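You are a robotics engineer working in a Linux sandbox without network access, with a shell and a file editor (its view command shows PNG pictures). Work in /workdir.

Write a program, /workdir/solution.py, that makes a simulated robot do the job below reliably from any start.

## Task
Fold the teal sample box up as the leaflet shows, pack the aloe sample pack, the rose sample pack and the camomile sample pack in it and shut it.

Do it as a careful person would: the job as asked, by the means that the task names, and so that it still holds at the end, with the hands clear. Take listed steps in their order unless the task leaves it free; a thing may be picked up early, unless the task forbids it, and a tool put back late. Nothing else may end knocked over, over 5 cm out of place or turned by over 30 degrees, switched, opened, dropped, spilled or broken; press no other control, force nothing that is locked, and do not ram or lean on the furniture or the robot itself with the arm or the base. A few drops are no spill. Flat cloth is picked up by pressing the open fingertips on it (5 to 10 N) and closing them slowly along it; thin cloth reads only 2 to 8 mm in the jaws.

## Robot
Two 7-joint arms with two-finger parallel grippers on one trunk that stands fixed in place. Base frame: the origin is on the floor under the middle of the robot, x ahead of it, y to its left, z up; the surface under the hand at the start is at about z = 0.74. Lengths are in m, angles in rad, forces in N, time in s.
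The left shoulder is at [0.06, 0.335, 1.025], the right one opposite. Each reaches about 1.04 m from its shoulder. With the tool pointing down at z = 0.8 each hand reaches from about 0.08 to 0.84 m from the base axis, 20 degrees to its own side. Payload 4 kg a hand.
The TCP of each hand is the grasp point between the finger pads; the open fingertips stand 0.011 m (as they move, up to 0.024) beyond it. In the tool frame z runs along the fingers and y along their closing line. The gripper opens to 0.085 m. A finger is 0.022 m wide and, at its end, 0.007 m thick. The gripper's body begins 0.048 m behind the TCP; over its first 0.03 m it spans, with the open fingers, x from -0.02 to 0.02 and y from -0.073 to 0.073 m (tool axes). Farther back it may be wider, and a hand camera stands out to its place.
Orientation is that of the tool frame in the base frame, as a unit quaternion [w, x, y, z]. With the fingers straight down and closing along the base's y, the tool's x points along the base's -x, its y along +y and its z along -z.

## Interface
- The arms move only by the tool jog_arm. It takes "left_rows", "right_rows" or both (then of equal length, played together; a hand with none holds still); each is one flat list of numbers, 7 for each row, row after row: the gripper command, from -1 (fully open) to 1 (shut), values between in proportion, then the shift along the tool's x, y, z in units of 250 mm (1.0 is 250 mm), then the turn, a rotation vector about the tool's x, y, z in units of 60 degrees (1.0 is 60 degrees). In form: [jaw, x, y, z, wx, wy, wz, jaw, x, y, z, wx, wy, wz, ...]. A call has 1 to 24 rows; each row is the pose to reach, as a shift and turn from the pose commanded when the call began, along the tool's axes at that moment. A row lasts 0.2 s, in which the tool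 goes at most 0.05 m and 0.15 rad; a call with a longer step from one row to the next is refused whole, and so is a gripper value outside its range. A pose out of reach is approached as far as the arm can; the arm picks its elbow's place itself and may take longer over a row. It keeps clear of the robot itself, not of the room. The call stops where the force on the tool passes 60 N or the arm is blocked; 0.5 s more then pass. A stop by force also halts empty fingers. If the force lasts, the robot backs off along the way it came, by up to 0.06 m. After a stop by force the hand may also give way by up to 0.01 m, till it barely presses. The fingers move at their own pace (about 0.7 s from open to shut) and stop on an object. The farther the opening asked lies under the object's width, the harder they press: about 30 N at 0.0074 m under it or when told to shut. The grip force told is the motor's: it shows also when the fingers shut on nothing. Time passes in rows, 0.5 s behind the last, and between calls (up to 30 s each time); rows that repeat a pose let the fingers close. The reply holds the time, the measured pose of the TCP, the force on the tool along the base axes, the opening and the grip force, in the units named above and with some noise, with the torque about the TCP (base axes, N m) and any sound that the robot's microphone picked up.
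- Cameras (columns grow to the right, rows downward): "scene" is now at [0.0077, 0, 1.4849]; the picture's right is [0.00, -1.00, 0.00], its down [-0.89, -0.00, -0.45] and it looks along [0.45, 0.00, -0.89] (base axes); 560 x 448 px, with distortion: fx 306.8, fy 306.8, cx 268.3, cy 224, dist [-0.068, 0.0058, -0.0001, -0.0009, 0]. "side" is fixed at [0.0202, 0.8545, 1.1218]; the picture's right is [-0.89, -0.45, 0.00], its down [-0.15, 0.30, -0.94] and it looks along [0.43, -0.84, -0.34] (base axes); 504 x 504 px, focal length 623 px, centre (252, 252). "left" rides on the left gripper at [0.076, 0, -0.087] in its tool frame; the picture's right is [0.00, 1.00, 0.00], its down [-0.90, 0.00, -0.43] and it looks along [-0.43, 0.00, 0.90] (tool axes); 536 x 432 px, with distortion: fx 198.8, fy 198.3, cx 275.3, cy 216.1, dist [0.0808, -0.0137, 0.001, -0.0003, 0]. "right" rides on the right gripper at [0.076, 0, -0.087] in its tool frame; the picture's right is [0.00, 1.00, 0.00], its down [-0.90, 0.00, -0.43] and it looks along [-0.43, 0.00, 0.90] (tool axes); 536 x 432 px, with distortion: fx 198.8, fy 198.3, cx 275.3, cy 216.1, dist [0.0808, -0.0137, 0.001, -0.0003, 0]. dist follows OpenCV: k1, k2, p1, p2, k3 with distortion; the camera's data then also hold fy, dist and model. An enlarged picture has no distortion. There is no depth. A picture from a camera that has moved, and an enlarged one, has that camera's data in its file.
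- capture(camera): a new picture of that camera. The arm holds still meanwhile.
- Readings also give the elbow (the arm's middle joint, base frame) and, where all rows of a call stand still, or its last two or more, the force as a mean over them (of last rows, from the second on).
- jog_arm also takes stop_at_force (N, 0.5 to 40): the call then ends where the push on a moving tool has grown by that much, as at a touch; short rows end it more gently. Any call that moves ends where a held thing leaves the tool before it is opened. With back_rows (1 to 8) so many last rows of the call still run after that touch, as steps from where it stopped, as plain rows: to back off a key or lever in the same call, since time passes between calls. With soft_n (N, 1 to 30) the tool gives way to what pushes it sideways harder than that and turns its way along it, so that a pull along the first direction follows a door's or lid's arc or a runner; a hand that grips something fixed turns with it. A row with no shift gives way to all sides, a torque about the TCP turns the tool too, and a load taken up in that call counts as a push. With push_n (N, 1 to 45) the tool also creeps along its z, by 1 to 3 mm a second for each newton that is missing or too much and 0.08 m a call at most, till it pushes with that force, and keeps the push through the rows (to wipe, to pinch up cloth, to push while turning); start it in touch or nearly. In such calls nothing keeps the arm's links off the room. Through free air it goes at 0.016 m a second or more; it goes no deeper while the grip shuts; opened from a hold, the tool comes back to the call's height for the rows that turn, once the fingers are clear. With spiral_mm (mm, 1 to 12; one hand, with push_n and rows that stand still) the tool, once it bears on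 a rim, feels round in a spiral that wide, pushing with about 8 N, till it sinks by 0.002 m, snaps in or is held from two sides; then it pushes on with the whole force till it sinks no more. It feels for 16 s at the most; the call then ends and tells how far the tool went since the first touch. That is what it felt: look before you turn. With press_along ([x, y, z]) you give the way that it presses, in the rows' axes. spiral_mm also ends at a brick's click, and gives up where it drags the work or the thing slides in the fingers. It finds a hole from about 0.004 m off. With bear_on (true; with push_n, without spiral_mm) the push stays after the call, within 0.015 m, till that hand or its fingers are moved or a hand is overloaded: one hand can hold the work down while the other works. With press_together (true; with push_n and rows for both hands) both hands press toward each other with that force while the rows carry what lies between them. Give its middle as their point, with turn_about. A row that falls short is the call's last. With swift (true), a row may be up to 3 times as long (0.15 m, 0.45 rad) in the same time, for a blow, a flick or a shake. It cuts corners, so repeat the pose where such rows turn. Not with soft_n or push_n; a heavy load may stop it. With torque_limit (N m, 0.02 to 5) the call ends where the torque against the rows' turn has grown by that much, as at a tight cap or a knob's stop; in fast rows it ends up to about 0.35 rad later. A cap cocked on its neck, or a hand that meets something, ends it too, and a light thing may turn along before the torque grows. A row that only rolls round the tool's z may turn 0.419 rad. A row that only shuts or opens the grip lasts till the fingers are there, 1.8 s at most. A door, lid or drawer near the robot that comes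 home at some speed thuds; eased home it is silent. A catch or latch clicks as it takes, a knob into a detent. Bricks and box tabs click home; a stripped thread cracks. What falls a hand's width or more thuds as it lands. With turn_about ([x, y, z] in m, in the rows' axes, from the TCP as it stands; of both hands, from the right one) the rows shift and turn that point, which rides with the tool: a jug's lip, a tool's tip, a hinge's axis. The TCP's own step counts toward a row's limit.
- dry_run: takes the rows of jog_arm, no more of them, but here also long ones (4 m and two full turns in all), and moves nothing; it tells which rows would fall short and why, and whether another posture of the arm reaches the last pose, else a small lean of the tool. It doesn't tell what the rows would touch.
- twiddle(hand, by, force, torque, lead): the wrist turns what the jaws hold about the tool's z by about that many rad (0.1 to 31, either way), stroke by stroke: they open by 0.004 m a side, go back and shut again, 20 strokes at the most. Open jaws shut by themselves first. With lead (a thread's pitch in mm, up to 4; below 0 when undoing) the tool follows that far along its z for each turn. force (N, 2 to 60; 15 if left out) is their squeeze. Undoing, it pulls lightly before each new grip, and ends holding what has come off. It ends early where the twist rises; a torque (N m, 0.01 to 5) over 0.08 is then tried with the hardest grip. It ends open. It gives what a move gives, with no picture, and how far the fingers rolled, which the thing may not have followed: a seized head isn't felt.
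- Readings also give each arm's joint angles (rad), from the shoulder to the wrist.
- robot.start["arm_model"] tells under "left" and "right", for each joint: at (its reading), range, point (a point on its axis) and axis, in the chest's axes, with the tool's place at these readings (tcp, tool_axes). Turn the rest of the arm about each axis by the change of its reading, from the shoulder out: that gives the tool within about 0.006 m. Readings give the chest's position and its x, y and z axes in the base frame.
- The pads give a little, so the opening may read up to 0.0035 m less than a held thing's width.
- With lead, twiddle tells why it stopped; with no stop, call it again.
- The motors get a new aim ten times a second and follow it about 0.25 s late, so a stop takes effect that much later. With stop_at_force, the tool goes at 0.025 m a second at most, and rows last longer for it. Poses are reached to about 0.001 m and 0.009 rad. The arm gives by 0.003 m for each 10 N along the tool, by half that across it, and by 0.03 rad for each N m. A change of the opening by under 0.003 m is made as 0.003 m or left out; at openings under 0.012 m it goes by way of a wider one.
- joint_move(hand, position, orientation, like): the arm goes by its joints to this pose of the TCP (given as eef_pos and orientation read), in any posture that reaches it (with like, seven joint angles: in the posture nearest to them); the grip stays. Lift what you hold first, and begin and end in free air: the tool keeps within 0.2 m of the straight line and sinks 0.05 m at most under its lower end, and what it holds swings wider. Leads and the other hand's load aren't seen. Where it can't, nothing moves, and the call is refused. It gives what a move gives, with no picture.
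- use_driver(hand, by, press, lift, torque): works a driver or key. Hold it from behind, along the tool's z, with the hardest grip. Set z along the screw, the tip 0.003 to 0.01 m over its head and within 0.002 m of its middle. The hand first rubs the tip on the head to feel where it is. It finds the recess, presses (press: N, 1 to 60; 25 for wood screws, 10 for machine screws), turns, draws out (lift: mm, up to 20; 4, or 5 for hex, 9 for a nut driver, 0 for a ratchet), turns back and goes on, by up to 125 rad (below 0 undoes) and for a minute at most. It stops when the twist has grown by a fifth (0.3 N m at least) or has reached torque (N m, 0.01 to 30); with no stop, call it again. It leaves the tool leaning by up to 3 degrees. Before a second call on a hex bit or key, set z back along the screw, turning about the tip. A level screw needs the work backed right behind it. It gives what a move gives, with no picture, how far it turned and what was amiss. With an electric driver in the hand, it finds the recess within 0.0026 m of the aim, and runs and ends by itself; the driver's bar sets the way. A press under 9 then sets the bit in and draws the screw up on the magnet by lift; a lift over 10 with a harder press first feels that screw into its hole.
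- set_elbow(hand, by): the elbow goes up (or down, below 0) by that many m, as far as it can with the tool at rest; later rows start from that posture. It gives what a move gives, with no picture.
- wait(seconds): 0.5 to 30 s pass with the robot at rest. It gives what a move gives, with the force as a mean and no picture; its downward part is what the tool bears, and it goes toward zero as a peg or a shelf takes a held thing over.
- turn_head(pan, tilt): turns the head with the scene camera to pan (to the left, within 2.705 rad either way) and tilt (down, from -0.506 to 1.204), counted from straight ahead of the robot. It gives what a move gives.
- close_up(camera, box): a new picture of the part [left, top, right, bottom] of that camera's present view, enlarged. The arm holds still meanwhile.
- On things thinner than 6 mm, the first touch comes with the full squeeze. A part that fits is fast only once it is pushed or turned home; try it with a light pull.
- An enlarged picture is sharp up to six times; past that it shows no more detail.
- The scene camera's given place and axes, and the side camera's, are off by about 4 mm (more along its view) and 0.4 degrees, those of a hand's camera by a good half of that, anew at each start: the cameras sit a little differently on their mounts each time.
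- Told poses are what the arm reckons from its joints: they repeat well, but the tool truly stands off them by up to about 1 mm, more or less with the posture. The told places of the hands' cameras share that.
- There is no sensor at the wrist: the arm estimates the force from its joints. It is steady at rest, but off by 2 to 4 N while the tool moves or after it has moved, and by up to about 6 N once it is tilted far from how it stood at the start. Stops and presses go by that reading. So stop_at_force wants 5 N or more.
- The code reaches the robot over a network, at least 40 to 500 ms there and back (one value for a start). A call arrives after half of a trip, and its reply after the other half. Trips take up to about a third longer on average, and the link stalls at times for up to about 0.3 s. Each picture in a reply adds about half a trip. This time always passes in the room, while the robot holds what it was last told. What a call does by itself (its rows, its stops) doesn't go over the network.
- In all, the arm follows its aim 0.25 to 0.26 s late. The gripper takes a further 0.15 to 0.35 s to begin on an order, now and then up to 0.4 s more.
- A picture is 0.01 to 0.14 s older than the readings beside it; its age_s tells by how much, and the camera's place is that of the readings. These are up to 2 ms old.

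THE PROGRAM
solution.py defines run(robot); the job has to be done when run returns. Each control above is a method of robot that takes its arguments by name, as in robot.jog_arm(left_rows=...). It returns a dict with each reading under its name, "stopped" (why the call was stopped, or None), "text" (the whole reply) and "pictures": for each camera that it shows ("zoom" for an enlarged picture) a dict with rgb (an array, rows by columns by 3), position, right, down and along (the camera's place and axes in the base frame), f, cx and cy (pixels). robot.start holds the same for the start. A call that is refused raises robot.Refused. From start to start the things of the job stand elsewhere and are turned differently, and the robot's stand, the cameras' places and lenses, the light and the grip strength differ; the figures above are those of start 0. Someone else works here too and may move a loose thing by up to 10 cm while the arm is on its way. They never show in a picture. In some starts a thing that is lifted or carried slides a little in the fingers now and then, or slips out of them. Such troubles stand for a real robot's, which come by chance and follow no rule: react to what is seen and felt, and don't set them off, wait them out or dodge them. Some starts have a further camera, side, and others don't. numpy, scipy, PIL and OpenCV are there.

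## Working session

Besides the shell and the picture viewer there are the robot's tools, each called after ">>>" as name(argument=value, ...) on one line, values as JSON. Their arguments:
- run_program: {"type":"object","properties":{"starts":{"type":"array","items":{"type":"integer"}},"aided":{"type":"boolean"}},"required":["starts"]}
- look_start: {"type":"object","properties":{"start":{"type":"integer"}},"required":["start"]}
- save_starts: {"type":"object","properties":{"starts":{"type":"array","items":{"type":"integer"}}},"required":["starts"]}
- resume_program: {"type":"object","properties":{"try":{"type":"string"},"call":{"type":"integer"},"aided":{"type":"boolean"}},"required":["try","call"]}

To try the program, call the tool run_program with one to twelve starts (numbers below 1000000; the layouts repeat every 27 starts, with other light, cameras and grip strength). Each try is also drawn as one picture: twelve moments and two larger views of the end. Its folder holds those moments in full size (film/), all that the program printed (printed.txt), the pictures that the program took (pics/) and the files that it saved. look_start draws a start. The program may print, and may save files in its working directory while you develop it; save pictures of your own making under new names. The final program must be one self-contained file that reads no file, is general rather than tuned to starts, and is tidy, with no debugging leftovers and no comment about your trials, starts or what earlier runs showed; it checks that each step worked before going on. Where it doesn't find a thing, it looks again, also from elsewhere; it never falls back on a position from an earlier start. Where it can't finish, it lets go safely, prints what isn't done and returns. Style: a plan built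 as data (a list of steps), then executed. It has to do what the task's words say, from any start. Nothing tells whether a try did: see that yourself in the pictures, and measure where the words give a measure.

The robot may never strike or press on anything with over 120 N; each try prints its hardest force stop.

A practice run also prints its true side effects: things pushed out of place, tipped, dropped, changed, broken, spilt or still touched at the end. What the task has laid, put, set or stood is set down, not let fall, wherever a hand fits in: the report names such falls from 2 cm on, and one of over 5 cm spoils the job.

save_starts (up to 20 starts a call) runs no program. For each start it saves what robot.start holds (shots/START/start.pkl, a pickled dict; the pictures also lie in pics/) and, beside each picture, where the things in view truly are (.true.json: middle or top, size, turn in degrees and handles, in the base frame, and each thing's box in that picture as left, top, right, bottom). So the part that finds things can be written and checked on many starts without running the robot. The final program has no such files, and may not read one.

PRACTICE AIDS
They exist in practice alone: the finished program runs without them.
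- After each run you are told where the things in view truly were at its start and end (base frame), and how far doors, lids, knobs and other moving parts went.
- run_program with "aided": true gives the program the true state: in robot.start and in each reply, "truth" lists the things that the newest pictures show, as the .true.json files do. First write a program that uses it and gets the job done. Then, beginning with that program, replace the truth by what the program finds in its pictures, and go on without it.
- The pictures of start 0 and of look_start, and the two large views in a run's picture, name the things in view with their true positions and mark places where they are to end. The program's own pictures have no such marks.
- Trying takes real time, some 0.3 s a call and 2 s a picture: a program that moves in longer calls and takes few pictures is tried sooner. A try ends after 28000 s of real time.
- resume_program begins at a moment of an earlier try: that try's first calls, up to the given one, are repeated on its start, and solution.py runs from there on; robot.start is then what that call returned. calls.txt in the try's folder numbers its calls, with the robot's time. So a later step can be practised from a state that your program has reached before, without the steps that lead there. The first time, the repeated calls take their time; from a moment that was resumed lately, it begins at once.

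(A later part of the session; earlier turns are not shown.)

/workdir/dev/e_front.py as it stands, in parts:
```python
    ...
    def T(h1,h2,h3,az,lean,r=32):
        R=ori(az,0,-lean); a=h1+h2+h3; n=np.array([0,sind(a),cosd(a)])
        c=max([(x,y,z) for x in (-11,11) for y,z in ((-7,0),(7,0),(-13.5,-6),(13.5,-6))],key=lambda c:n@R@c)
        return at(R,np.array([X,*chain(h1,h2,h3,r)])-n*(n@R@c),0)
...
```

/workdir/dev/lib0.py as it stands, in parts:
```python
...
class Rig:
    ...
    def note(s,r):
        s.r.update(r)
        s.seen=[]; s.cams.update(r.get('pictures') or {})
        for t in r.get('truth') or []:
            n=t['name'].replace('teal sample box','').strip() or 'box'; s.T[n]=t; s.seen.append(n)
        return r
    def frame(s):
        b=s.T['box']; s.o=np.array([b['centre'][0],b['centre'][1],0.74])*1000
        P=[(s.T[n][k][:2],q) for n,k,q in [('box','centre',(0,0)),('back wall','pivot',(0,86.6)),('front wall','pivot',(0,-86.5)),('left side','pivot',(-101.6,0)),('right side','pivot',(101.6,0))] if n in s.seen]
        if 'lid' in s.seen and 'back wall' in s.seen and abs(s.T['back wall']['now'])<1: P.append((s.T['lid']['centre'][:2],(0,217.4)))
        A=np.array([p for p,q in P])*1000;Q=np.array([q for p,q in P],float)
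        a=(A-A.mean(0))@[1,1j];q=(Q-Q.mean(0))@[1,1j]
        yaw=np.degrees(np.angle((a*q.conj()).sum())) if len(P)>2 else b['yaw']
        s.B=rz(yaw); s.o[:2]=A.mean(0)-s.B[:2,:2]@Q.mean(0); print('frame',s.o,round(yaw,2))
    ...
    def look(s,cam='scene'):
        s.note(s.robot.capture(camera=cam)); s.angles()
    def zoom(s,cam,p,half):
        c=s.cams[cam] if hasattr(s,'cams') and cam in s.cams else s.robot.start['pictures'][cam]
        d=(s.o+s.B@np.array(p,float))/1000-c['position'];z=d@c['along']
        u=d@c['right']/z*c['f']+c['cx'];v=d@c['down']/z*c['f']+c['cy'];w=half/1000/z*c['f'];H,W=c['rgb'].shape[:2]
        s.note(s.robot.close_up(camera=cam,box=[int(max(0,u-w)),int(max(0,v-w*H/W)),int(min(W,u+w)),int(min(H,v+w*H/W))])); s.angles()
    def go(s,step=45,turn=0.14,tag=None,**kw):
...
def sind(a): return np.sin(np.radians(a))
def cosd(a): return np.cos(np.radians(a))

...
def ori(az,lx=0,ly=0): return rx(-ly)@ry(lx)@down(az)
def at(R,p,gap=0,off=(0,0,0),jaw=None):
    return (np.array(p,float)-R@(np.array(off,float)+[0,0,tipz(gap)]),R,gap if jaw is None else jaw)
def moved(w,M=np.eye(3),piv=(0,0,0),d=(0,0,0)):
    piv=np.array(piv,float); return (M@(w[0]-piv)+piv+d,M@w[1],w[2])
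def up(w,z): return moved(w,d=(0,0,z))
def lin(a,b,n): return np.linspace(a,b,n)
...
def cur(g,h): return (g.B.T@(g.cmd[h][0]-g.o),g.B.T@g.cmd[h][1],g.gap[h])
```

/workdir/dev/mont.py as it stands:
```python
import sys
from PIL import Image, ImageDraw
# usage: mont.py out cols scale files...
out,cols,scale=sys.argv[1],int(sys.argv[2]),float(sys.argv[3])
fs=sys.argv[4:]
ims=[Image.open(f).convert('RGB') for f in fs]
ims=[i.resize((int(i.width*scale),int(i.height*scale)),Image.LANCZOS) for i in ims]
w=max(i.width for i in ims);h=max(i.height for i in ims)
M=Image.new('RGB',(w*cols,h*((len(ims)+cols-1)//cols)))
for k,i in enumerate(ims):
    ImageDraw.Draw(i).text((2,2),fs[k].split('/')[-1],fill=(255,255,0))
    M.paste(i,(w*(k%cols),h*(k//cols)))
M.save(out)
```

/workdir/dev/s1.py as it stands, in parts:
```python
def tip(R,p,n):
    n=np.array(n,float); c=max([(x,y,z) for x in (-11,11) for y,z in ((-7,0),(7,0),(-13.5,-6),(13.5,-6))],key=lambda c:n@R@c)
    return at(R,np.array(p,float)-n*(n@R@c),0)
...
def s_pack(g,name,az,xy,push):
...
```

```bash
cd /workdir && cat dev/s1.py && cat dev/e1.py && ls runs dev
```

```text
def tip(R,p,n):
    n=np.array(n,float); c=max([(x,y,z) for x in (-11,11) for y,z in ((-7,0),(7,0),(-13.5,-6),(13.5,-6))],key=lambda c:n@R@c)
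    return at(R,np.array(p,float)-n*(n@R@c),0)
def SP(R,sx,A,r=40,y=0): return tip(R,(sx*(101.6+r*cosd(A)+1.5*sind(A)),y,1.5+r*sind(A)-1.5*cosd(A)),(-sx*sind(A),0,cosd(A)))
def s_push(g):
    R=ori(0)
    place(g,'left',(170,75,200),R); place(g,'right',(-150,-150,200),ori(90))
    g.go(left=[at(R,(170,75,10),85),at(R,(170,75,0.3),85)]); g.go(left=[at(R,(161.5-62,75,0.3),85)],step=8,tag='pushed')
    g.go(left=[at(R,(105,75,3),85),at(R,(105,75,150),0)]); g.look(); g.frame()
def s_near(g):
    hold(g,'left',ori(0,10,10),60,0)
    def W(x,z,lean,gap): return at(ori(90,-lean),(x,0,z),gap,(0,-gap/2,0))
    g.go(right=[W(-153,100,15,85),W(-153,10,15,85)]); g.go(right=[W(-153,-15,15,85)],step=10)
    g.go(right=[W(-101.6-49*cosd(a)+4+5,49*sind(a)-15,15,85) for a in lin(0,50,11)]+[W(-112,28,10,50),W(-96,33,10,35),W(-88,33,10,35)],step=5,tag='100'); g.look(); g.frame()
    R=ori(90,-12)
    g.go(right=[W(-135,33,10,35),W(-135,70,10,35),at(R,(-165,0,70)),at(R,(-165,0,25))])
    g.go(right=[SP(R,-1,a) for a in lin(50,140,12)]+[SP(R,-1,a) for a in lin(144,156,4)]+[SP(R,-1,156)]*16,tag='over'); g.look()
    g.go(right=[SP(R,-1,a) for a in lin(150,70,6)]+[up(SP(R,-1,70),40)]); g.look(); g.frame()
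def s_far(g):
    G=at(ori(90,0,-10),(-101.6,0,12),3,jaw=0)
    g.go(right=[(up(G,60)[0],G[1],40)]); g.go(right=[(G[0],G[1],40),G,G,G],step=20,tag='grip')
    RL=ori(0,15)
    def W(x,z,R=RL): return at(R,(x,0,z),0,(-11,0,0))
    g.go(left=[up(cur(g,'left'),50),W(165,40),W(165,8)])
    g.go(right=[moved(G,rx(-a),(0,300,0)) for a in lin(0,8,5)],tag='lift'); 
    g.go(left=[W(142,8)],step=5,tag='touch')
    g.go(right=[moved(G,rx(-a),(0,300,0)) for a in lin(8,0,9)],left=[W(x,8) for x in lin(142,140,9)],tag='lower')
    def H(gap,z): return at(ori(90),(-103.5,0,z),gap,(0,-gap/2,0))
    g.go(right=[H(gp,14) for gp in lin(8,60,14)]+[H(60,14)],tag='opened'); g.look()
    g.go(left=[W(136,8)],tag='pre')
    g.go(right=[H(60,z) for z in lin(14,-12,8)],left=[W(x,8) for x in lin(136,128,8)],tag='press'); g.look()
    g.go(left=[W(101.6+49*cosd(a)-15,49*sind(a)-16) for a in lin(30,55,6)],step=3,tag='55'); g.look(); g.frame()
    R=ori(0)
    g.go(left=[SP(R,1,a) for a in lin(80,140,8)]+[SP(R,1,a) for a in lin(144,156,4)]+[SP(R,1,156)]*16,tag='over'); g.look()
    g.go(left=[SP(R,1,a) for a in lin(150,70,6)]+[up(SP(R,1,70),110)])
    c=cur(g,'right'); g.go(right=[up(c,26),moved(c,d=(-15,0,26)),moved(c,d=(-15,0,110))]); g.look(); g.frame()
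def ear(g,h,R,sx,sy,A=150,r=42,z=22,A0=-45,dwell=2):
    def E(a):
        n=np.array([-sx*cosd(a),-sy*sind(a),0]); d=np.array([-sx*sind(a),sy*cosd(a),0])
        ext=abs(n@R[:,0])*11+abs(n@R[:,1])*11
        return at(R,np.array([sx*101.6,sy*83.2,z])+r*d-n*(1.5+ext),0)
    g.go(**{h:[up(E(A0),70),E(A0)]})
    g.go(**{h:[E(a) for a in lin(A0,A,18)]+[E(A)]*dwell},tag='ear'); g.look()
    g.go(**{h:[E(a) for a in lin(A,50,8)]+[up(E(50),70)]}); g.look()
def s_fears(g):
    g.go(right=[up(cur(g,'right'),30),((-100,-120,150),ori(90),0)])
    hold(g,'left',ori(0,0,25),0,60,8)
    ear(g,'right',ori(90),-1,-1); ear(g,'right',ori(90),1,-1)
    g.go(left=[up(cur(g,'left'),100)]); g.look(); g.frame()
def chain(h1,h2,h3,r,off=1.5):
    a=np.cumsum([h1,h2,h3]); L=np.array([48.9,6.8,r])
    return -86.4-(L*cosd(a)).sum()-off*sind(a[2]), 1.5+(L*sind(a)).sum()-off*cosd(a[2])
def T5(h1,h2,h3,az,lean,r=32):
    a=h1+h2+h3; return tip(ori(az,0,-lean),[0,*chain(h1,h2,h3,r)],[0,sind(a),cosd(a)])
def s_front(g):
    RL=ori(-90,0,30); RR=ori(90,0,-40); X=0
    G=at(RL,(-101.6,10,16),3,jaw=0)
    place(g,'left',up(G,100)[0],RL)
    g.go(left=[(up(G,60)[0],RL,45),(G[0],RL,45)],step=20); g.go(left=[G,G,G],tag='grip')
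    D=np.array([25,45,0.])
    def L(a,d): return moved(G,rx(-a),(0,339,0),D*d)
    g.go(left=[L(5,0),L(5,1)],step=10,tag='moved'); g.o=g.o+g.B@D; g.look()
    def F(y,z,s): return at(RR,(X,y,z),0,(11,0,-s))
    g.go(right=[F(-205,110,0),F(-205,36,0)]); g.go(right=[F(-180,36,0)],step=6,tag='under')
    g.go(left=[L(a,0) for a in lin(5,-0.3,6)],right=[F(*chain(a,5,4,47),15) for a in lin(26,45,8)],tag='curl')
    g.go(right=[T5(a,6,5,az,l) for a,az,l in zip(lin(50,92,12),lin(90,0,12),lin(40,30,12))],tag='up'); g.look('side')
    g.go(right=[T5(92,a,b,0,l,28) for a,b,l in zip(lin(10,55,10),lin(6,15,10),lin(30,0,10))],tag='over'); g.look('side')
    g.go(right=[T5(91,a,b,0,0,28) for a,b in ((60,15),(70,15),(80,15),(90,15),(90,22),(90,28))],tag='pre'); g.zoom('side',(0,-100,40),160)
def s_tuck(g):
    def S(y,z,lam,gap,jaw=None): return at(ori(0,0,-lam),(0,y,z),gap,(0,gap/2,0),jaw)
    g.go(right=[moved(cur(g,'right'),d=(0,-8,30)),moved(cur(g,'right'),d=(0,-45,62)),moved(cur(g,'right'),d=(0,-90,80))],step=15,tag='off')
    g.go(right=[S(-165,110,58,42),S(-150,45,58,42)]); g.go(right=[S(-118,28,58,42),S(-95,35,58,42),S(-83,36,52,42)],step=8,tag='back'); g.zoom('side',(0,-100,40),160)
    def C(e):
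        f=(21-e)/111; lam=39*(1-f); y=-79.6+27*cosd(e)-1.5*sind(e); z=50.4+27*sind(e)+1.5*cosd(e); w=y+87.9
        return S(-83-2*f,z-w*np.tan(np.radians(lam)),lam,w/cosd(lam))
    for a,b in ((21,-15),(-15,-45),(-45,-75)):
        g.go(right=[C(s) for s in lin(a,b,8)],tag=f'c{b}'); g.zoom('side',(0,-100,40),160)
    g.go(right=[S(-86,22,0,10,0)]*3,tag='pinch'); g.zoom('side',(0,-100,40),160)
    g.go(right=[(*S(-87.5,23,0,10)[:2],40)]*3,tag='let'); g.zoom('side',(0,-100,40),160)
def s_seat(g):
    R=ori(0); g.go(right=[at(R,(0,-83,75),60)]); g.go(right=[at(R,(0,-81,62))]*2)
    g.go(right=[at(R,(0,-81,40))],step=4,tag='seat'); g.zoom('side',(50,-80,25),60)
    g.go(right=[at(R,(0,-83,75))]); g.go(right=[at(R,(0,-83,75),40)]); g.zoom('side',(50,-80,25),60)
    G=at(R,(0,-83,14),10,jaw=0)
    g.go(right=[(G[0],R,40),G,G,G],step=20,tag='grip')
    c=cur(g,'left'); g.go(left=[(c[0],c[1],45)]*3); g.go(left=[up(cur(g,'left'),90)]); g.look()
def s_bears(g):
    R=ori(0,0,20)
    g.go(left=[at(R,(-120,120,110))])
    ear(g,'left',R,-1,1,172,40,dwell=15); ear(g,'left',R,1,1,172,40,dwell=15)
def lid(w,b): return moved(w,rx(b),(0,86.6,1.5))
def s_back(g):
    G=cur(g,'right'); R=ori(0,0,90)
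    def P(w,a): return moved(w,rx(a),(0,-88,0))
    g.go(right=[P(G,a) for a in lin(0,16,5)],left=[at(ori(0,0,30),(0,330,250),85)],tag='pitch'); g.look()
    g.go(left=[P(lid(at(R,(0,375,1.5),85),-3),16)]); g.go(left=[P(lid(at(R,(0,310,1.5),3,jaw=85),-3),16)],step=15)
    W=at(R,(0,310,1.5),3,jaw=0)
    g.go(left=[P(lid(W,-3),16)]*3,tag='flap'); g.look()
    g.go(right=[P(G,a) for a in lin(16,0,10)],left=[P(lid(W,b),a) for a,b in zip(lin(16,0,10),lin(-3,45,10))],tag='45'); g.look()
    g.go(left=[lid(W,b) for b in lin(45,98,10)]+[lid(W,98)]*10,tag='up'); g.zoom('side',(0,100,100),250)
    g.go(left=[lid(W,b) for b in lin(98,52,10)],tag='down'); g.go(left=[lid((*W[:2],60),52)]*3); g.go(left=[lid(at(R,(0,375,1.5),60),52)]); g.zoom('side',(0,100,100),250); g.look()
def lidang(g):
    p=g.B.T@(np.array(g.T['lid']['centre'])*1000-g.o); return np.degrees(np.arctan2(p[2]-1.5,p[1]-86.6))
def s_wing(g,sx,b=36):
    Z=lambda: g.zoom('side',(sx*60,230,130),130)
    az=0 if sx>0 else 180; R=ori(az,0,90)
    w=lid(at(R,(sx*124,350,1.5),70),b); g.go(left=[lid(at(ori(-90,0,80),(sx*60,370,30),70),b),w])
    W=at(R,(sx*126,264,1.5),3,jaw=0)
    g.go(left=[lid((*W[:2],70),b)]+[lid(W,b)]*3,step=15,tag='grip'); Z()
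    def tw(w,A): return lid(moved(w,ry(-sx*A),(sx*97,0,1.5)),b)
    g.go(left=[tw(W,A) for A in lin(0,110,15)]+[tw(W,110)]*5,tag='twist'); Z()
    g.go(left=[tw(W,A) for A in lin(110,62,8)]); g.go(left=[tw((*W[:2],25),62)]*2+[tw(at(R,(sx*124,360,1.5),25),62)]); g.look()
def s_crease(g,sx,b=40):
    Z=lambda: g.zoom('side',(sx*60,230,50),130)
    def K(x,z,qx=40,lam=None):
        gap=min(85,np.hypot(x-qx,z-4)); lam=np.degrees(np.arctan2(z-4,x-qx)) if lam is None else lam
        return at(ori(-90,-sx*lam,0),(sx*x,235,z),gap,(0,-sx*gap/2,0))
    def A(a,r=31): return 97+r*cosd(a)+1.5*sind(a),1.5+r*sind(a)-1.5*cosd(a)
    w=K(123,22)
    def lid(w,a): return moved(w,d=(0,158*(cosd(a)-1),158*sind(a)))
    g.go(left=[lid(up(w,70),b),lid(w,b)]); g.go(left=[lid(w,a) for a in lin(b,0,10)],tag='flat'); Z()
    g.go(left=[K(*A(a)) for a in lin(60,120,8)],tag='120'); Z()
    g.go(left=[K(*A(a),lam=28) for a in lin(128,172,6)]+[K(*A(172),lam=28)]*12,tag='172'); Z()
    g.go(left=[K(*A(a),lam=28) for a in lin(160,120,3)]+[K(*A(a)) for a in lin(105,60,4)]+[w]+[lid(w,a) for a in lin(0,b,6)]+[lid(up(w,70),b)]); Z(); g.look()
def s_flap(g):
    G=cur(g,'right'); R=ori(0,0,90)
    def P(w,a): return moved(w,rx(a),(0,-88,0))
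    g.go(right=[P(G,a) for a in lin(0,16,5)],left=[at(ori(0,0,30),(0,330,250),85)],tag='pitch'); g.look()
    g.go(left=[P(lid(at(R,(0,375,1.5),85),-3),16)]); g.go(left=[P(lid(at(R,(0,316,1.5),3,jaw=85),-3),16)],step=15)
    W=at(R,(0,316,1.5),3,jaw=0)
    g.go(left=[P(lid(W,-3),16)]*3,tag='flap')
    g.go(right=[P(G,a) for a in lin(16,0,10)],left=[P(lid(W,b),a) for a,b in zip(lin(16,0,10),lin(-3,45,10))],tag='45')
    g.go(left=[lid(W,b) for b in lin(45,98,10)]+[lid(W,98)]*10,tag='up'); g.look()
    def F(A,b): return lid(moved(W,rx(A),(0,298.8,1.5)),b)
    g.go(left=[F(A,b) for A,b in zip(lin(0,95,14),lin(98,30,14))]+[F(95,30)]*3,tag='fold'); g.zoom('side',(0,100,100),250)
    g.go(left=[F(A,36) for A in lin(90,48,6)]); c=cur(g,'left'); g.go(left=[(*c[:2],40)]*2+[moved((*c[:2],40),d=-60*c[1][:,2])]); g.zoom('side',(0,100,100),250); g.look()
    g.go(left=[at(ori(0,0,45),(0,380,230))])
    c=cur(g,'right'); g.go(right=[(*c[:2],40)]*2+[up((*c[:2],85),150)]); g.look(); g.frame()
def s_pack(g,name,az,xy,push):
    t=g.T[name+' sample pack']; p=g.B.T@(np.array(t['centre'])*1000-g.o); a=(t['yaw']-np.degrees(np.arctan2(g.B[1,0],g.B[0,0])))%180
    R=ori(a); G=at(R,(p[0],p[1],4),50,jaw=75)
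    g.go(right=[up(G,100),up(G,30)]); g.go(right=[G],step=10)
    for jw in (56,52,48,44): g.go(right=[(*G[:2],jw)]*2,tag=f"jaw{jw}"); print(g.r['right_grip_force'])
    G=(*G[:2],44); g.go(right=[up(G,80)],step=20,tag='lifted'); g.zoom('side',(p[0],p[1],90),80)
    D=at(ori(az),(*xy,7),50,jaw=44)
    g.go(right=[up(D,77)]); g.go(right=[up(D,20),D],step=10,tag='down'); g.go(right=[(*D[:2],60)]*2+[up((*D[:2],60),70)])
    if push:
        d=np.array(push,float); u=d/np.linalg.norm(d); s=np.array(xy)-u*55; e=np.array(xy)+d-u*(26+13)
        g.go(right=[at(ori(az),(*s,77)),at(ori(az),(*s,60)),at(ori(az),(*s,8))],step=20); g.go(right=[at(ori(az),(*e,8))],step=8,tag='pushed'); g.go(right=[at(ori(az),(*(e-5*u),8)),at(ori(az),(*(e-5*u),90))])
    g.look(); t=g.T[name+' sample pack']; print(g.B.T@(np.array(t['centre'])*1000-g.o),t['yaw'],t['tilt'])
def run(robot):
    QUIET.extend(['front','side','inner','top','ear'])
    g=Rig(robot); g.frame(); g.gap['right']=0
    s_flap(g); s_pack(g,'camomile',90,(25,0),(35,0)); s_pack(g,'aloe',0,(-28,0),(0,-38)); s_pack(g,'rose',0,(-28,40),None)
    g.go(right=[at(ori(0,0,-45),(0,-160,120))]); g.zoom('scene',(0,50,30),200)
dev:
e1.py
e_front.py
geo0.py
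last.sh
lib0.py
mont.py
rect.py
s1.py

runs:
003_start7
004_start26
005_start26
006_start26
007_start26
008_start26
009_start26
010_start26
011_start26
012_start26
013_start26
014_start26
015_start26
016_start26
017_start26
018_start26
019_start26
020_start26
021_start26
022_start26
023_start26
024_start26
025_start26
026_start26
027_start26
028_start26
```

```bash
cd /workdir && sed -i "s/,t\['yaw'\],t\['tilt'\])$/,t.get('yaw'),t.get('tilt'))/" dev/s1.py && tail -2 dev/s1.py && cat > dev/e1.py <<'E'
def run(robot):
    QUIET.extend(['front','side','inner','top','ear'])
    g=Rig(robot); g.frame()
    print({k:v for k,v in g.T.items() if 'pack' in k})
    s_pack(g,'aloe',0,(-28,0),(0,-38)); s_pack(g,'rose',0,(-28,40),None)
    g.go(right=[at(ori(0,0,-45),(0,-160,120))]); g.zoom('scene',(0,50,30),200)
E
cat dev/lib0.py dev/s1.py dev/e1.py > solution.py; cat dev/last.sh; tail -30 runs/028_start26/printed.txt
```

```text
        g.go(right=[at(ori(az),(*s,77)),at(ori(az),(*s,60)),at(ori(az),(*s,8))],step=20); g.go(right=[at(ori(az),(*e,8))],step=8,tag='pushed'); g.go(right=[at(ori(az),(*(e-5*u),8)),at(ori(az),(*(e-5*u),90))])
    g.look(); t=g.T[name+' sample pack']; print(g.B.T@(np.array(t['centre'])*1000-g.o),t.get('yaw'),t.get('tilt'))
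#!/bin/bash
# montage of zoom pictures of the latest run: last.sh cols scale [sed range]
d=$(ls -d /workdir/runs/* | tail -1); echo $d; date; tail -1 $d/calls.txt
python3 /workdir/dev/mont.py /workdir/pics/m.png $1 $2 $(ls $d/pics/*zoom.png | sed -n "${3:-p}")
    {'lid flap': 95, 'left lid wing': 90, 'right lid wing': 95} [0.6 0.6 2. ] 1.0 0
    {'lid flap': 49, 'right lid wing': 95} [0.6 0.6 2. ] 1.0 0
    {'lid flap': 49, 'right lid wing': 95} [0.6 0.6 2. ] 1.0 0
    {'lid flap': 49, 'back wall': 36} [ 0.6 -0.4  1. ] 1.0 0
frame [452.6 148.8 740. ] 0.91
jaw56 t 410.1 | l [ -0.4 397.7 246.7] F[ 0.9 -2.7  0.7] g0.0 | r [ 174.4 -287.6   24.5] F[0.4 0.7 1.8] g56.0 
0.0
jaw52 t 411.4 | l [ -0.4 397.7 246.7] F[ 0.9 -2.7  0.7] g0.0 | r [ 174.4 -287.6   24.4] F[0.4 0.7 1.4] g52.0 
0.0
jaw48 t 413.2 | l [ -0.4 397.7 246.7] F[ 0.9 -2.7  0.7] g0.0 | r [ 174.4 -287.6   24.6] F[0.  0.9 1.9] g48.4 
0.9
jaw44 t 414.9 | l [ -0.4 397.7 246.7] F[ 0.8 -2.7  0.7] g0.0 | r [ 174.4 -287.6   25. ] F[0.1 0.6 2.5] g44.4 
3.7
lifted t 416.5 | l [ -0.3 397.7 246.7] F[ 0.8 -2.6  0.6] g0.0 | r [ 174.5 -287.6  104.2] F[-1.1 -0.5  0.2] g44.4 
    {'lid flap': 49, 'left lid wing': 90, 'right lid wing': 95} [0.4 0.2 1. ] 1.0 0
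down t 422.9 | l [ -0.4 397.7 246.7] F[ 1.5 -2.7  0.9] g0.0 | r [26.1 -0.4 28.9] F[ 0.2 -0.8  2.7] g44.4 
pushed t 430.1 | l [ -0.4 397.7 246.8] F[ 1.  -2.3  1.1] g0.0 | r [21.   0.1 31.7] F[-0.3 -0.2 -0.4] g0.0 
    {'back wall': 36, 'lid flap': 49} [0.4 0.2 1. ] 1.0 0
Traceback (most recent call last):
  File "solution.py", line 281, in run
    s_flap(g); s_pack(g,'camomile',90,(25,0),(35,0)); s_pack(g,'aloe',0,(-28,0),(0,-38)); s_pack(g,'rose',0,(-28,40),None)
               ~~~~~~^^^^^^^^^^^^^^^^^^^^^^^^^^^^^^^
  File "solution.py", line 277, in s_pack
    g.look(); t=g.T[name+' sample pack']; print(g.B.T@(np.array(t['centre'])*1000-g.o),t['yaw'],t['tilt'])
                                                                                       ~^^^^^^^
KeyError: 'yaw'
```

>>> resume_program(try="028_start26", call=236, aided=true)

```text
start 26: the program ran to its end; ended at 490 s after 32 calls; force stops 0; side effects: none; picture: runs/029_start26/film.png
truly, at the start (base frame, m): teal sample box middle [0.484, 0.105, 0.741], turned 2.0 degrees; aloe sample pack middle [0.409, -0.161, 0.752], turned -88.0 degrees; teal sample box inside top [0.484, 0.107, 0.743], turned 2.0 degrees; rose sample pack middle [0.492, -0.164, 0.752], turned -82.0 degrees; camomile sample pack middle [0.632, -0.136, 0.752], turned -95.0 degrees; teal sample box inner wall middle [0.488, -0.061, 0.741], turned to -0.0 degrees (shut 90.0, open 0.0); teal sample box wall top middle [0.488, -0.034, 0.741], turned to -0.0 degrees (shut 90.0, open 0.0); teal sample box back wall middle [0.481, 0.216, 0.741], turned to -0.0 degrees (shut 90.0, open 0.0); teal sample box right back ear middle [0.606, 0.219, 0.741], turned to 0.0 degrees (shut 90.0, open 0.0); teal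 sample box front wall middle [0.487, -0.006, 0.741], turned to -0.0 degrees (shut 90.0, open 0.0); teal sample box right side middle [0.61, 0.109, 0.741], turned to 0.0 degrees (shut 90.0, open 0.0); teal sample box lid middle [0.478, 0.322, 0.741], turned to 0.0 degrees (shut 90.0, open 0.0); teal sample box right front ear middle [0.613, -0.004, 0.741], turned to -0.0 degrees (shut 90.0, open 0.0); teal sample box left back ear middle [0.355, 0.212, 0.741], turned to 0.0 degrees (shut 90.0, open 0.0); teal sample box right lid wing middle [0.593, 0.329, 0.741], turned to 0.0 degrees (shut 90.0, open 0.0); teal sample box left side middle [0.358, 0.102, 0.741], turned to 0.0 degrees (shut 90.0, open 0.0)
truly, at the end (base frame, m): teal sample box middle [0.453, 0.149, 0.741], turned 1.0 degrees; aloe sample pack middle [0.429, 0.113, 0.754]; teal sample box inside top [0.453, 0.151, 0.743], turned 1.0 degrees; rose sample pack middle [0.425, 0.187, 0.754]; camomile sample pack middle [0.51, 0.151, 0.754]; teal sample box wall top middle [0.454, 0.065, 0.791], turned to 85.9 degrees (shut 90.0, open 0.0); teal sample box front wall middle [0.454, 0.062, 0.766], turned to 89.4 degrees (shut 90.0, open 0.0); teal sample box inner wall middle [0.454, 0.069, 0.767], turned to 93.3 degrees (shut 90.0, open 0.0); teal sample box left front ear middle [0.382, 0.065, 0.766], turned to 89.6 degrees (shut 90.0, open 0.0); teal sample box lid flap middle [0.449, 0.411, 0.884], turned to 48.7 degrees (shut 90.0, open 0.0); teal sample box right side middle [0.555, 0.15, 0.766], turned to 89.0 degrees (shut 90.0, open 0.0); teal sample box left side middle [0.351, 0.147, 0.766], turned to 89.6 degrees (shut 90.0, open 0.0); teal sample box lid middle [0.45, 0.342, 0.817], turned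 to -0.3 degrees (shut 90.0, open 0.0); teal sample box left lid wing middle [0.353, 0.332, 0.834], turned to 89.5 degrees (shut 90.0, open 0.0); teal sample box right lid wing middle [0.545, 0.335, 0.834], turned to 94.6 degrees (shut 90.0, open 0.0); teal sample box right back ear middle [0.526, 0.229, 0.766], turned to 98.5 degrees (shut 90.0, open 0.0)
truly, parts that move: teal sample box inner wall turns from 90 (shut) to 0 (open) degrees: -0 at the start, -0 to 94.4 on the way, 93.3 at the end; teal sample box wall top turns from 90 (shut) to 0 (open) degrees: -0 at the start, -0 to 86.2 on the way, 85.9 at the end; teal sample box back wall turns from 90 (shut) to 0 (open) degrees: -0 at the start, -0 to 90 on the way, 35.6 at the end; teal sample box right back ear turns from 90 (shut) to 0 (open) degrees: 0 at the start, 0 to 98.5 on the way, 98.5 at the end; teal sample box front wall turns from 90 (shut) to 0 (open) degrees: -0 at the start, -0 to 89.7 on the way, 89.4 at the end; teal sample box right side turns from 90 (shut) to 0 (open) degrees: 0 at the start, 0 to 89 on the way, 89 at the end; teal sample box lid turns from 90 (shut) to 0 (open) degrees: 0 at the start, -2.2 to 10.4 on the way, -0.3 at the end; teal sample box right front ear turns from 90 (shut) to 0 (open) degrees: -0 at the start, -0 to 89.6 on the way, 89.6 at the end
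8.8 740. ] 0.91
{'aloe sample pack': {'name': 'aloe sample pack', 'centre': [0.409, -0.161, 0.752], 'size': [0.1, 0.024, 0.052], 'yaw': -88.0, 'tilt': 90, 'foot_top_z': [0.74, 0.764]}, 'rose sample pack': {'name': 'rose sample pack', 'centre': [0.492, -0.164, 0.752], 'size': [0.1, 0.024, 0.052], 'yaw': -82.0, 'tilt': 90, 'foot_top_z': [0.74, 0.764]}, 'camomile sample pack': {'name': 'camomile sample pack', 'centre': [0.51, 0.151, 0.754], 'corners': [[0.481, 0.197, 0.75], [0.491, 0.099, 0.753], [0.539, 0.105, 0.755], [0.53, 0.202, 0.751]], 'top_z': 0.765}}
jaw56 t 440.6 | l [ -0.2 397.8 246.7] F[ 0.4 -3.8 -0.9] g0.0 | r [ -47.3 -309.4   24.8] F[-0.5 -0.3  1.5] g56.0 
0.1
jaw52 t 442.4 | l [ -0.3 397.8 246.7] F[ 0.3 -3.8 -0.8] g0.0 | r [ -47.3 -309.4   24.8] F[-0.7  0.   1.4] g52.0 
0.1
jaw48 t 444.1 | l [ -0.3 397.8 246.7] F[ 0.3 -3.8 -0.9] g0.0 | r [ -47.4 -309.4   25.1] F[-1.1 -0.2  1.8] g48.4 
1.5
jaw44 t 445.8 | l [ -0.3 397.8 246.7] F[ 0.3 -3.9 -0.8] g0.0 | r [ -47.3 -309.3   25.3] F[-0.8 -0.3  2.2] g44.4 
3.9
lifted t 447.4 | l [ -0.2 397.8 246.7] F[ 0.5 -4.  -0.7] g0.0 | r [ -47.3 -309.4  105.3] F[0.4 1.  0.9] g44.0 
    {'lid flap': 49, 'left lid wing': 90, 'right lid wing': 95} [0.4 0.2 1. ] 1.0 0
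down t 453.8 | l [ -0.3 397.8 246.7] F[ 0.4 -4.  -0.3] g0.0 | r [-27.9  -0.   28.2] F[ 0.1 -0.2  2.1] g44.4 
pushed t 460.3 | l [ -0.2 397.8 246.7] F[ 0.6 -3.8 -0.2] g0.0 | r [-27.4   1.   32.2] F[-0.9  0.5  0.7] g0.0 
    {'back wall': 36, 'lid flap': 49} [0.4 0.2 1. ] 1.0 0
[-24.2 -35.4  14. ] None None
jaw56 t 469.2 | l [ -0.2 397.8 246.7] F[ 0.8 -3.6  0. ] g0.0 | r [  36.3 -313.7   25.7] F[-0.6 -0.5  0.1] g56.4 
0.0
jaw52 t 471.0 | l [ -0.3 397.8 246.7] F[ 0.7 -3.7  0. ] g0.0 | r [  36.3 -312.7   25.8] F[-0.8 -1.1  0.5] g52.4 
0.2
jaw48 t 472.4 | l [ -0.3 397.8 246.7] F[ 0.7 -3.5  0. ] g0.0 | r [  36.3 -312.8   26. ] F[-1.  -1.   0.8] g48.4 
0.5
jaw44 t 473.9 | l [ -0.3 397.8 246.7] F[ 0.7 -3.5  0.2] g0.0 | r [  36.2 -312.8   25.7] F[-0.8 -0.4  2.8] g43.6 
4.8
lifted t 475.5 | l [ -0.2 397.8 246.7] F[ 0.7 -3.5  0.1] g0.0 | r [  35.9 -313.3  105.5] F[-0.5 -0.6 -0.1] g43.6 
    {'lid flap': 49, 'left lid wing': 90, 'right lid wing': 95} [0.4 0.2 1. ] 1.0 0
down t 482.8 | l [ -0.3 397.8 246.7] F[ 1.5 -3.8  0.8] g0.0 | r [-27.5  39.9  29.2] F[-0.1 -0.7  1.8] g43.6 
    {'back wall': 36, 'left lid wing': 90, 'lid flap': 49} [0.4 0.2 1. ] 1.0 0
[-27.   38.7  14. ] None None
    {'lid flap': 49, 'left lid wing': 90, 'right lid wing': 95} [0.4 0.2 1. ] 1.0 0
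```

```bash
cd /workdir && dev/last.sh 2 1 '2,3p'; tail -3 runs/029_start26/calls.txt
```

```text
/workdir/runs/029_start26
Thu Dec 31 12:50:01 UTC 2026
268 489.3 s close_up
266 486.4 s capture
267 488.9 s jog_arm
268 489.3 s close_up
```

View /workdir/pics/m.png

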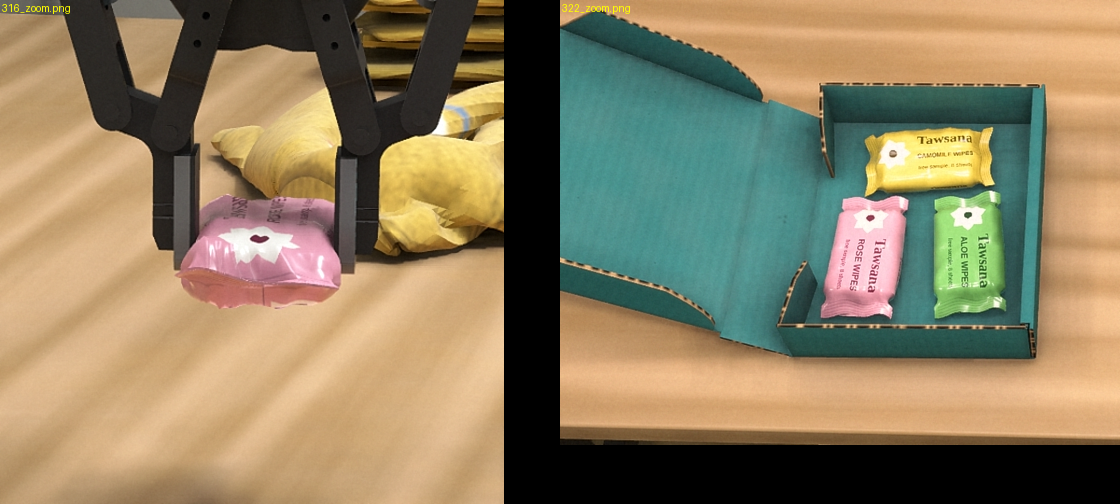

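```bash
cd /workdir && cat >> dev/s1.py <<'E'
def LP(f,r): return np.array([0,86.6-r*cosd(f)+1.5*sind(f),50.7+r*sind(f)+1.5*cosd(f)])
def FP(f,a,r): return np.array([0,86.6-163*cosd(f)-r*cosd(f-a)+1.5*sind(f-a),50.7+163*sind(f)+r*sind(f-a)+1.5*cosd(f-a)])
def span(a,b):
    d=np.array(b,float)-a; gap=np.linalg.norm(d); return at(ori(0,0,np.degrees(np.arctan2(-d[2],d[1]))),a,gap,(0,gap/2,0))
def s_lid(g):
    Z=lambda: g.zoom('side',(0,0,70),170)
    R=ori(90,0,-50); G=at(R,(-101.6,-35,30),3,jaw=0)
    g.go(right=[up((*G[:2],30),70)]); g.go(right=[(*G[:2],30),G,G,G],step=20,tag='grip')
    g.go(left=[at(ori(0,0,80),(0,330,110)),at(ori(0,0,90),(0,270,105))])
    g.go(left=[at(ori(0,0,90),(0,150,110)),tip(ori(0,0,75),LP(90,62),(0,-1,0))],step=12,tag='vertical'); Z()
    g.go(left=[tip(ori(0,0,l),LP(f,62),(0,-sind(f),-cosd(f))) for f,l in zip(lin(90,40,12),lin(75,55,12))],tag='40'); Z()
    g.go(left=[at(ori(0,0,54),LP(40,62),gp,(0,gp/2,0)) for gp in lin(5,83,14)],tag='open'); Z()
    g.go(right=[(*G[:2],25)]*2+[moved((*G[:2],25),d=(0,-50,45)),moved((*G[:2],25),d=(0,-110,70))]); Z()
def s_shut(g):
    Z=lambda: g.zoom('side',(0,0,70),170)
    g.go(left=[span(LP(f,62),(0,88.1,22)) for f in lin(38,24,5)],tag='24'); g.look()
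    def T(f,a,r): return span(FP(f,a,r),LP(f,128)+[0,0,2])
    w=T(24,40,33); g.go(right=[moved(w,d=(0,-50,40)),up(w,20),w]); Z()
    g.go(right=[T(*v) for v in zip(lin(24,20,14),lin(45,112,14),lin(33,25,14))],tag='tuck'); Z()
    g.go(right=[T(*v) for v in zip(lin(20,11.5,8),lin(112,104,8),lin(25,24,8))],tag='in'); Z()
    R=ori(0,0,-20)
    g.go(right=[at(R,LP(10,128),30,(0,-15,0)),at(ori(0,0,-5),LP(9,128),20,(0,-10,0)),at(ori(0,0,-5),LP(8,128),10,(0,-5,0)),at(ori(0,0,-5),LP(7,128),0),at(ori(0,0,-5),LP(7,128),0)],step=3,tag='closed'); Z()
    g.go(right=[at(ori(0,0,-5),LP(0,130)-[0,0,4])],step=3,tag='press'); Z()
    g.go(right=[up(cur(g,'right'),60)],step=10); Z()
    g.go(left=[moved(cur(g,'left'),d=(0,40,50))],step=10); Z(); g.note(g.robot.wait(seconds=5)); Z()
E
cat > dev/e1.py <<'E'
def run(robot):
    QUIET.extend(['front','side','inner','top','ear'])
    g=Rig(robot); g.frame()
    s_lid(g); s_shut(g)
E
cat dev/lib0.py dev/s1.py dev/e1.py > solution.py
```

```text
(no output)
```

>>> resume_program(try="029_start26", call=268, aided=true)

```text
start 26: the program ran to its end; ended at 550 s after 33 calls; force stops 0; side effects: lanes carton was pushed out of place; picture: runs/030_start26/film.png
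truly, at the start (base frame, m): teal sample box middle [0.484, 0.105, 0.741], turned 2.0 degrees; aloe sample pack middle [0.409, -0.161, 0.752], turned -88.0 degrees; teal sample box inside top [0.484, 0.107, 0.743], turned 2.0 degrees; rose sample pack middle [0.492, -0.164, 0.752], turned -82.0 degrees; camomile sample pack middle [0.632, -0.136, 0.752], turned -95.0 degrees; teal sample box inner wall middle [0.488, -0.061, 0.741], turned to -0.0 degrees (shut 90.0, open 0.0); teal sample box wall top middle [0.488, -0.034, 0.741], turned to -0.0 degrees (shut 90.0, open 0.0); teal sample box back wall middle [0.481, 0.216, 0.741], turned to -0.0 degrees (shut 90.0, open 0.0); teal sample box right back ear middle [0.606, 0.219, 0.741], turned to 0.0 degrees (shut 90.0, open 0.0); teal sample box front wall middle [0.487, -0.006, 0.741], turned to -0.0 degrees (shut 90.0, open 0.0); teal sample box right side middle [0.61, 0.109, 0.741], turned to 0.0 degrees (shut 90.0, open 0.0); teal sample box lid middle [0.478, 0.322, 0.741], turned to 0.0 degrees (shut 90.0, open 0.0); teal sample box right front ear middle [0.613, -0.004, 0.741], turned to -0.0 degrees (shut 90.0, open 0.0); teal sample box left back ear middle [0.355, 0.212, 0.741], turned to 0.0 degrees (shut 90.0, open 0.0); teal sample box right lid wing middle [0.593, 0.329, 0.741], turned to 0.0 degrees (shut 90.0, open 0.0); teal sample box left side middle [0.358, 0.102, 0.741], turned to 0.0 degrees (shut 90.0, open 0.0)
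truly, at the end (base frame, m): teal sample box middle [0.456, 0.148, 0.741], turned 2.0 degrees; aloe sample pack middle [0.432, 0.111, 0.754]; teal sample box inside top [0.456, 0.15, 0.743], turned 2.0 degrees; rose sample pack middle [0.425, 0.183, 0.754]; camomile sample pack middle [0.513, 0.147, 0.754]; teal sample box back wall middle [0.453, 0.236, 0.766], turned to 88.5 degrees (shut 90.0, open 0.0); teal sample box wall top middle [0.459, 0.065, 0.791], turned to 87.5 degrees (shut 90.0, open 0.0); teal sample box lid middle [0.456, 0.155, 0.788], turned to 93.0 degrees (shut 90.0, open 0.0); teal sample box lid flap middle [0.459, 0.073, 0.766], turned to 86.5 degrees (shut 90.0, open 0.0); teal sample box inner wall middle [0.459, 0.069, 0.767], turned to 92.0 degrees (shut 90.0, open 0.0); teal sample box left back ear middle [0.379, 0.229, 0.766], turned to 89.5 degrees (shut 90.0, open 0.0); teal sample box front wall middle [0.459, 0.062, 0.766], turned to 89.4 degrees (shut 90.0, open 0.0); teal sample box right back ear middle [0.527, 0.234, 0.766], turned to 90.9 degrees (shut 90.0, open 0.0); teal sample box right front ear middle [0.532, 0.068, 0.766], turned to 89.6 degrees (shut 90.0, open 0.0); teal sample box left lid wing middle [0.358, 0.148, 0.769], turned to 87.9 degrees (shut 90.0, open 0.0); teal sample box left side middle [0.355, 0.145, 0.766], turned to 89.7 degrees (shut 90.0, open 0.0)
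truly, parts that move: teal sample box inner wall turns from 90 (shut) to 0 (open) degrees: -0 at the start, -0 to 93.3 on the way, 92 at the end; teal sample box wall top turns from 90 (shut) to 0 (open) degrees: -0 at the start, -0 to 87.5 on the way, 87.5 at the end; teal sample box back wall turns from 90 (shut) to 0 (open) degrees: -0 at the start, -0 to 90.8 on the way, 88.5 at the end; teal sample box right back ear turns from 90 (shut) to 0 (open) degrees: 0 at the start, 0 to 98.5 on the way, 90.9 at the end; teal sample box front wall turns from 90 (shut) to 0 (open) degrees: -0 at the start, -0 to 89.4 on the way, 89.4 at the end; teal sample box right side turns from 90 (shut) to 0 (open) degrees: 0 at the start, 0 to 89 on the way, 89 at the end; teal sample box lid turns from 90 (shut) to 0 (open) degrees: 0 at the start, -0.7 to 93 on the way, 93 at the end; teal sample box right front ear turns from 90 (shut) to 0 (open) degrees: -0 at the start, -0 to 89.6 on the way, 89.6 at the end
f base, trunk or arm so far: 69 N', 'stops so far: 2']
    {'back wall': 91, 'lid': 47, 'left lid wing': 90, 'right lid wing': 94, 'lid flap': 49} [ 1.3 -1.6  1. ] 0.0 0
   >> ['hardest press of base, trunk or arm so far: 69 N', 'stops so far: 2']
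24 t 518.2 | l [ 0.6 69.  58.4] F[ 1.9 -3.2  2.7] g80.4 | r [-101.2 -162.5  118.2] F[1.  0.1 2.1] g24.8 
    {'back wall': 91, 'lid': 62, 'left lid wing': 90, 'right lid wing': 94, 'lid flap': 49} [ 2.3 -3.7  1. ] 0.0 0
   >> ['hardest press of base, trunk or arm so far: 69 N', 'stops so far: 2']
    {'lid flap': 49, 'back wall': 91, 'lid': 63, 'left lid wing': 90, 'right lid wing': 94} [ 2.3 -3.7  1. ] 0.0 0
   >> ['hardest press of base, trunk or arm so far: 69 N', 'stops so far: 2']
tuck t 527.6 | l [ 0.8 70.  57.7] F[ 1.2 -0.1 -0.2] g80.4 | r [  1.  -60.2 113.4] F[ 1.  -2.9  2.1] g38.4 
    {'lid flap': 93, 'back wall': 85, 'lid': 73, 'left lid wing': 90, 'right lid wing': 94} [2.3 1.3 1. ] 1.0 0
   >> ['hardest press of base, trunk or arm so far: 69 N', 'stops so far: 2']
in t 530.5 | l [ 0.9 69.8 57.9] F[1.3 0.1 0.6] g80.4 | r [  1.1 -66.8  92.7] F[ 0.7 -3.5  5. ] g41.6 
    {'lid flap': 89, 'back wall': 86, 'lid': 80, 'left lid wing': 89, 'right lid wing': 94} [2.3 1.3 1. ] 1.0 0
   >> ['hardest press of base, trunk or arm so far: 69 N', 'stops so far: 2']
closed t 534.3 | l [ 1.7 74.4 57.2] F[ 1.4  6.6 -0.6] g81.6 | r [  2.5 -46.3 101.8] F[ -3.2 -13.2  15.1] g25.2 
    {'lid flap': 115, 'back wall': 87, 'lid': 90, 'left lid wing': 88, 'right lid wing': 92} [ 3.4  6.3 16. ] 1.0 10
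   >> ['hardest press of base, trunk or arm so far: 69 N', 'stops so far: 2']
press t 537.0 | l [ 3.2 76.2 57.7] F[1.9 8.6 1.1] g82.0 | r [  4.  -52.8  80.7] F[ -0.8 -16.9  13. ] g26.4 
    {'back wall': 87, 'lid flap': 94, 'lid': 91, 'left lid wing': 88, 'right lid wing': 92} [ 4.5 11.3  1. ] 1.0 0
   >> ['hardest press of base, trunk or arm so far: 69 N', 'stops so far: 2', 'stopped in row 1 (right hand): the held thing left the tool; the commanded pose is now the measured one']
   >> ['hardest press of base, trunk or arm so far: 69 N', 'stops so far: 2']
    {'back wall': 88, 'lid': 93, 'lid flap': 86, 'left lid wing': 88, 'right lid wing': 92} [ 3.3 -0.7  1. ] 2.0 0
   >> ['hardest press of base, trunk or arm so far: 69 N', 'stops so far: 2']
    {'back wall': 88, 'lid': 93, 'lid flap': 86, 'left lid wing': 88} [ 3.3 -0.7  1. ] 2.0 0
    {'back wall': 88, 'lid': 93, 'lid flap': 86, 'left lid wing': 88} [ 3.3 -0.7  1. ] 2.0 0
```

```bash
cd /workdir && head -24 runs/030_start26/printed.txt; dev/last.sh 4 0.7
```

```text
frame [452.7 148.6 740. ] 0.85
grip t 498.4 | l [ -0.7 398.  246.6] F[ 1.4 -3.6 -0.2] g0.0 | r [-101.6  -52.3   47.9] F[1.9 2.2 6. ] g2.8 
   >> ['the left forearm leant on something, up to 67 N', 'hardest press of base, trunk or arm so far: 66 N', 'stops so far: 1', 'stopped in row 7 (left hand): the arm was blocked (forearm on something outside); the commanded pose is now the measured one']
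None t 500.9 | l [  7.6 316.  121.1] F[ 0.6 -4.2  0.6] g0.0 | r [-101.3  -52.8   47.9] F[0.8 0.9 2.5] g2.8 stopped in row 7 (left hand): the arm was blocked (forearm on something outside); the commanded pose is now the measured one
   >> ['the left forearm leant on something, up to 69 N', 'hardest press of base, trunk or arm so far: 69 N', 'stops so far: 2', 'stopped in row 10 (left hand): the arm was blocked (forearm on something outside); the commanded pose is now the measured one']
vertical t 503.7 | l [ 10.4 226.  124.9] F[ 0.6 -4.7  0.9] g0.0 | r [-101.2  -52.5   47.9] F[1.5 1.5 1.2] g2.8 stopped in row 10 (left hand): the arm was blocked (forearm on something outside); the commanded pose is now the measured one
    {'lid flap': 49, 'right lid wing': 94, 'left lid wing': 90, 'back wall': 48} [ 1.3 -0.6  2. ] 1.0 0
   >> ['the left forearm leant on something, up to 8 N', 'hardest press of base, trunk or arm so far: 69 N', 'stops so far: 2']
40 t 507.9 | l [  0.8  62.5 105.7] F[ 1.  -2.3  2.9] g0.0 | r [-101.1  -52.6   47.9] F[ 1.  -0.9 -0.2] g3.2 
    {'lid': 46, 'left lid wing': 90, 'back wall': 91, 'right lid wing': 94, 'lid flap': 49} [ 1.3 -1.6  2. ] 0.0 0
   >> ['hardest press of base, trunk or arm so far: 69 N', 'stops so far: 2']
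open t 512.2 | l [ 0.2 75.1 63.8] F[ 2.6 -2.8  3.5] g83.2 | r [-101.2  -52.6   47.9] F[ 2.4 -1.4  0.8] g2.8 
    {'back wall': 91, 'lid': 47, 'left lid wing': 90, 'right lid wing': 94} [ 1.3 -1.6  2. ] 0.0 0
   >> ['hardest press of base, trunk or arm so far: 69 N', 'stops so far: 2']
    {'back wall': 91, 'lid': 47, 'left lid wing': 90, 'right lid wing': 94, 'lid flap': 49} [ 1.3 -1.6  1. ] 0.0 0
   >> ['hardest press of base, trunk or arm so far: 69 N', 'stops so far: 2']
24 t 518.2 | l [ 0.6 69.  58.4] F[ 1.9 -3.2  2.7] g80.4 | r [-101.2 -162.5  118.2] F[1.  0.1 2.1] g24.8 
    {'back wall': 91, 'lid': 62, 'left lid wing': 90, 'right lid wing': 94, 'lid flap': 49} [ 2.3 -3.7  1. ] 0.0 0
   >> ['hardest press of base, trunk or arm so far: 69 N', 'stops so far: 2']
    {'lid flap': 49, 'back wall': 91, 'lid': 63, 'left lid wing': 90, 'right lid wing': 94} [ 2.3 -3.7  1. ] 0.0 0
   >> ['hardest press of base, trunk or arm so far: 69 N', 'stops so far: 2']
tuck t 527.6 | l [ 0.8 70.  57.7] F[ 1.2 -0.1 -0.2] g80.4 | r [  1.  -60.2 113.4] F[ 1.  -2.9  2.1] g38.4 
    {'lid flap': 93, 'back wall': 85, 'lid': 73, 'left lid wing': 90, 'right lid wing': 94} [2.3 1.3 1. ] 1.0 0
   >> ['hardest press of base, trunk or arm so far: 69 N', 'stops so far: 2']
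/workdir/runs/030_start26
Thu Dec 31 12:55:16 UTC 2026
301 549.6 s close_up
```

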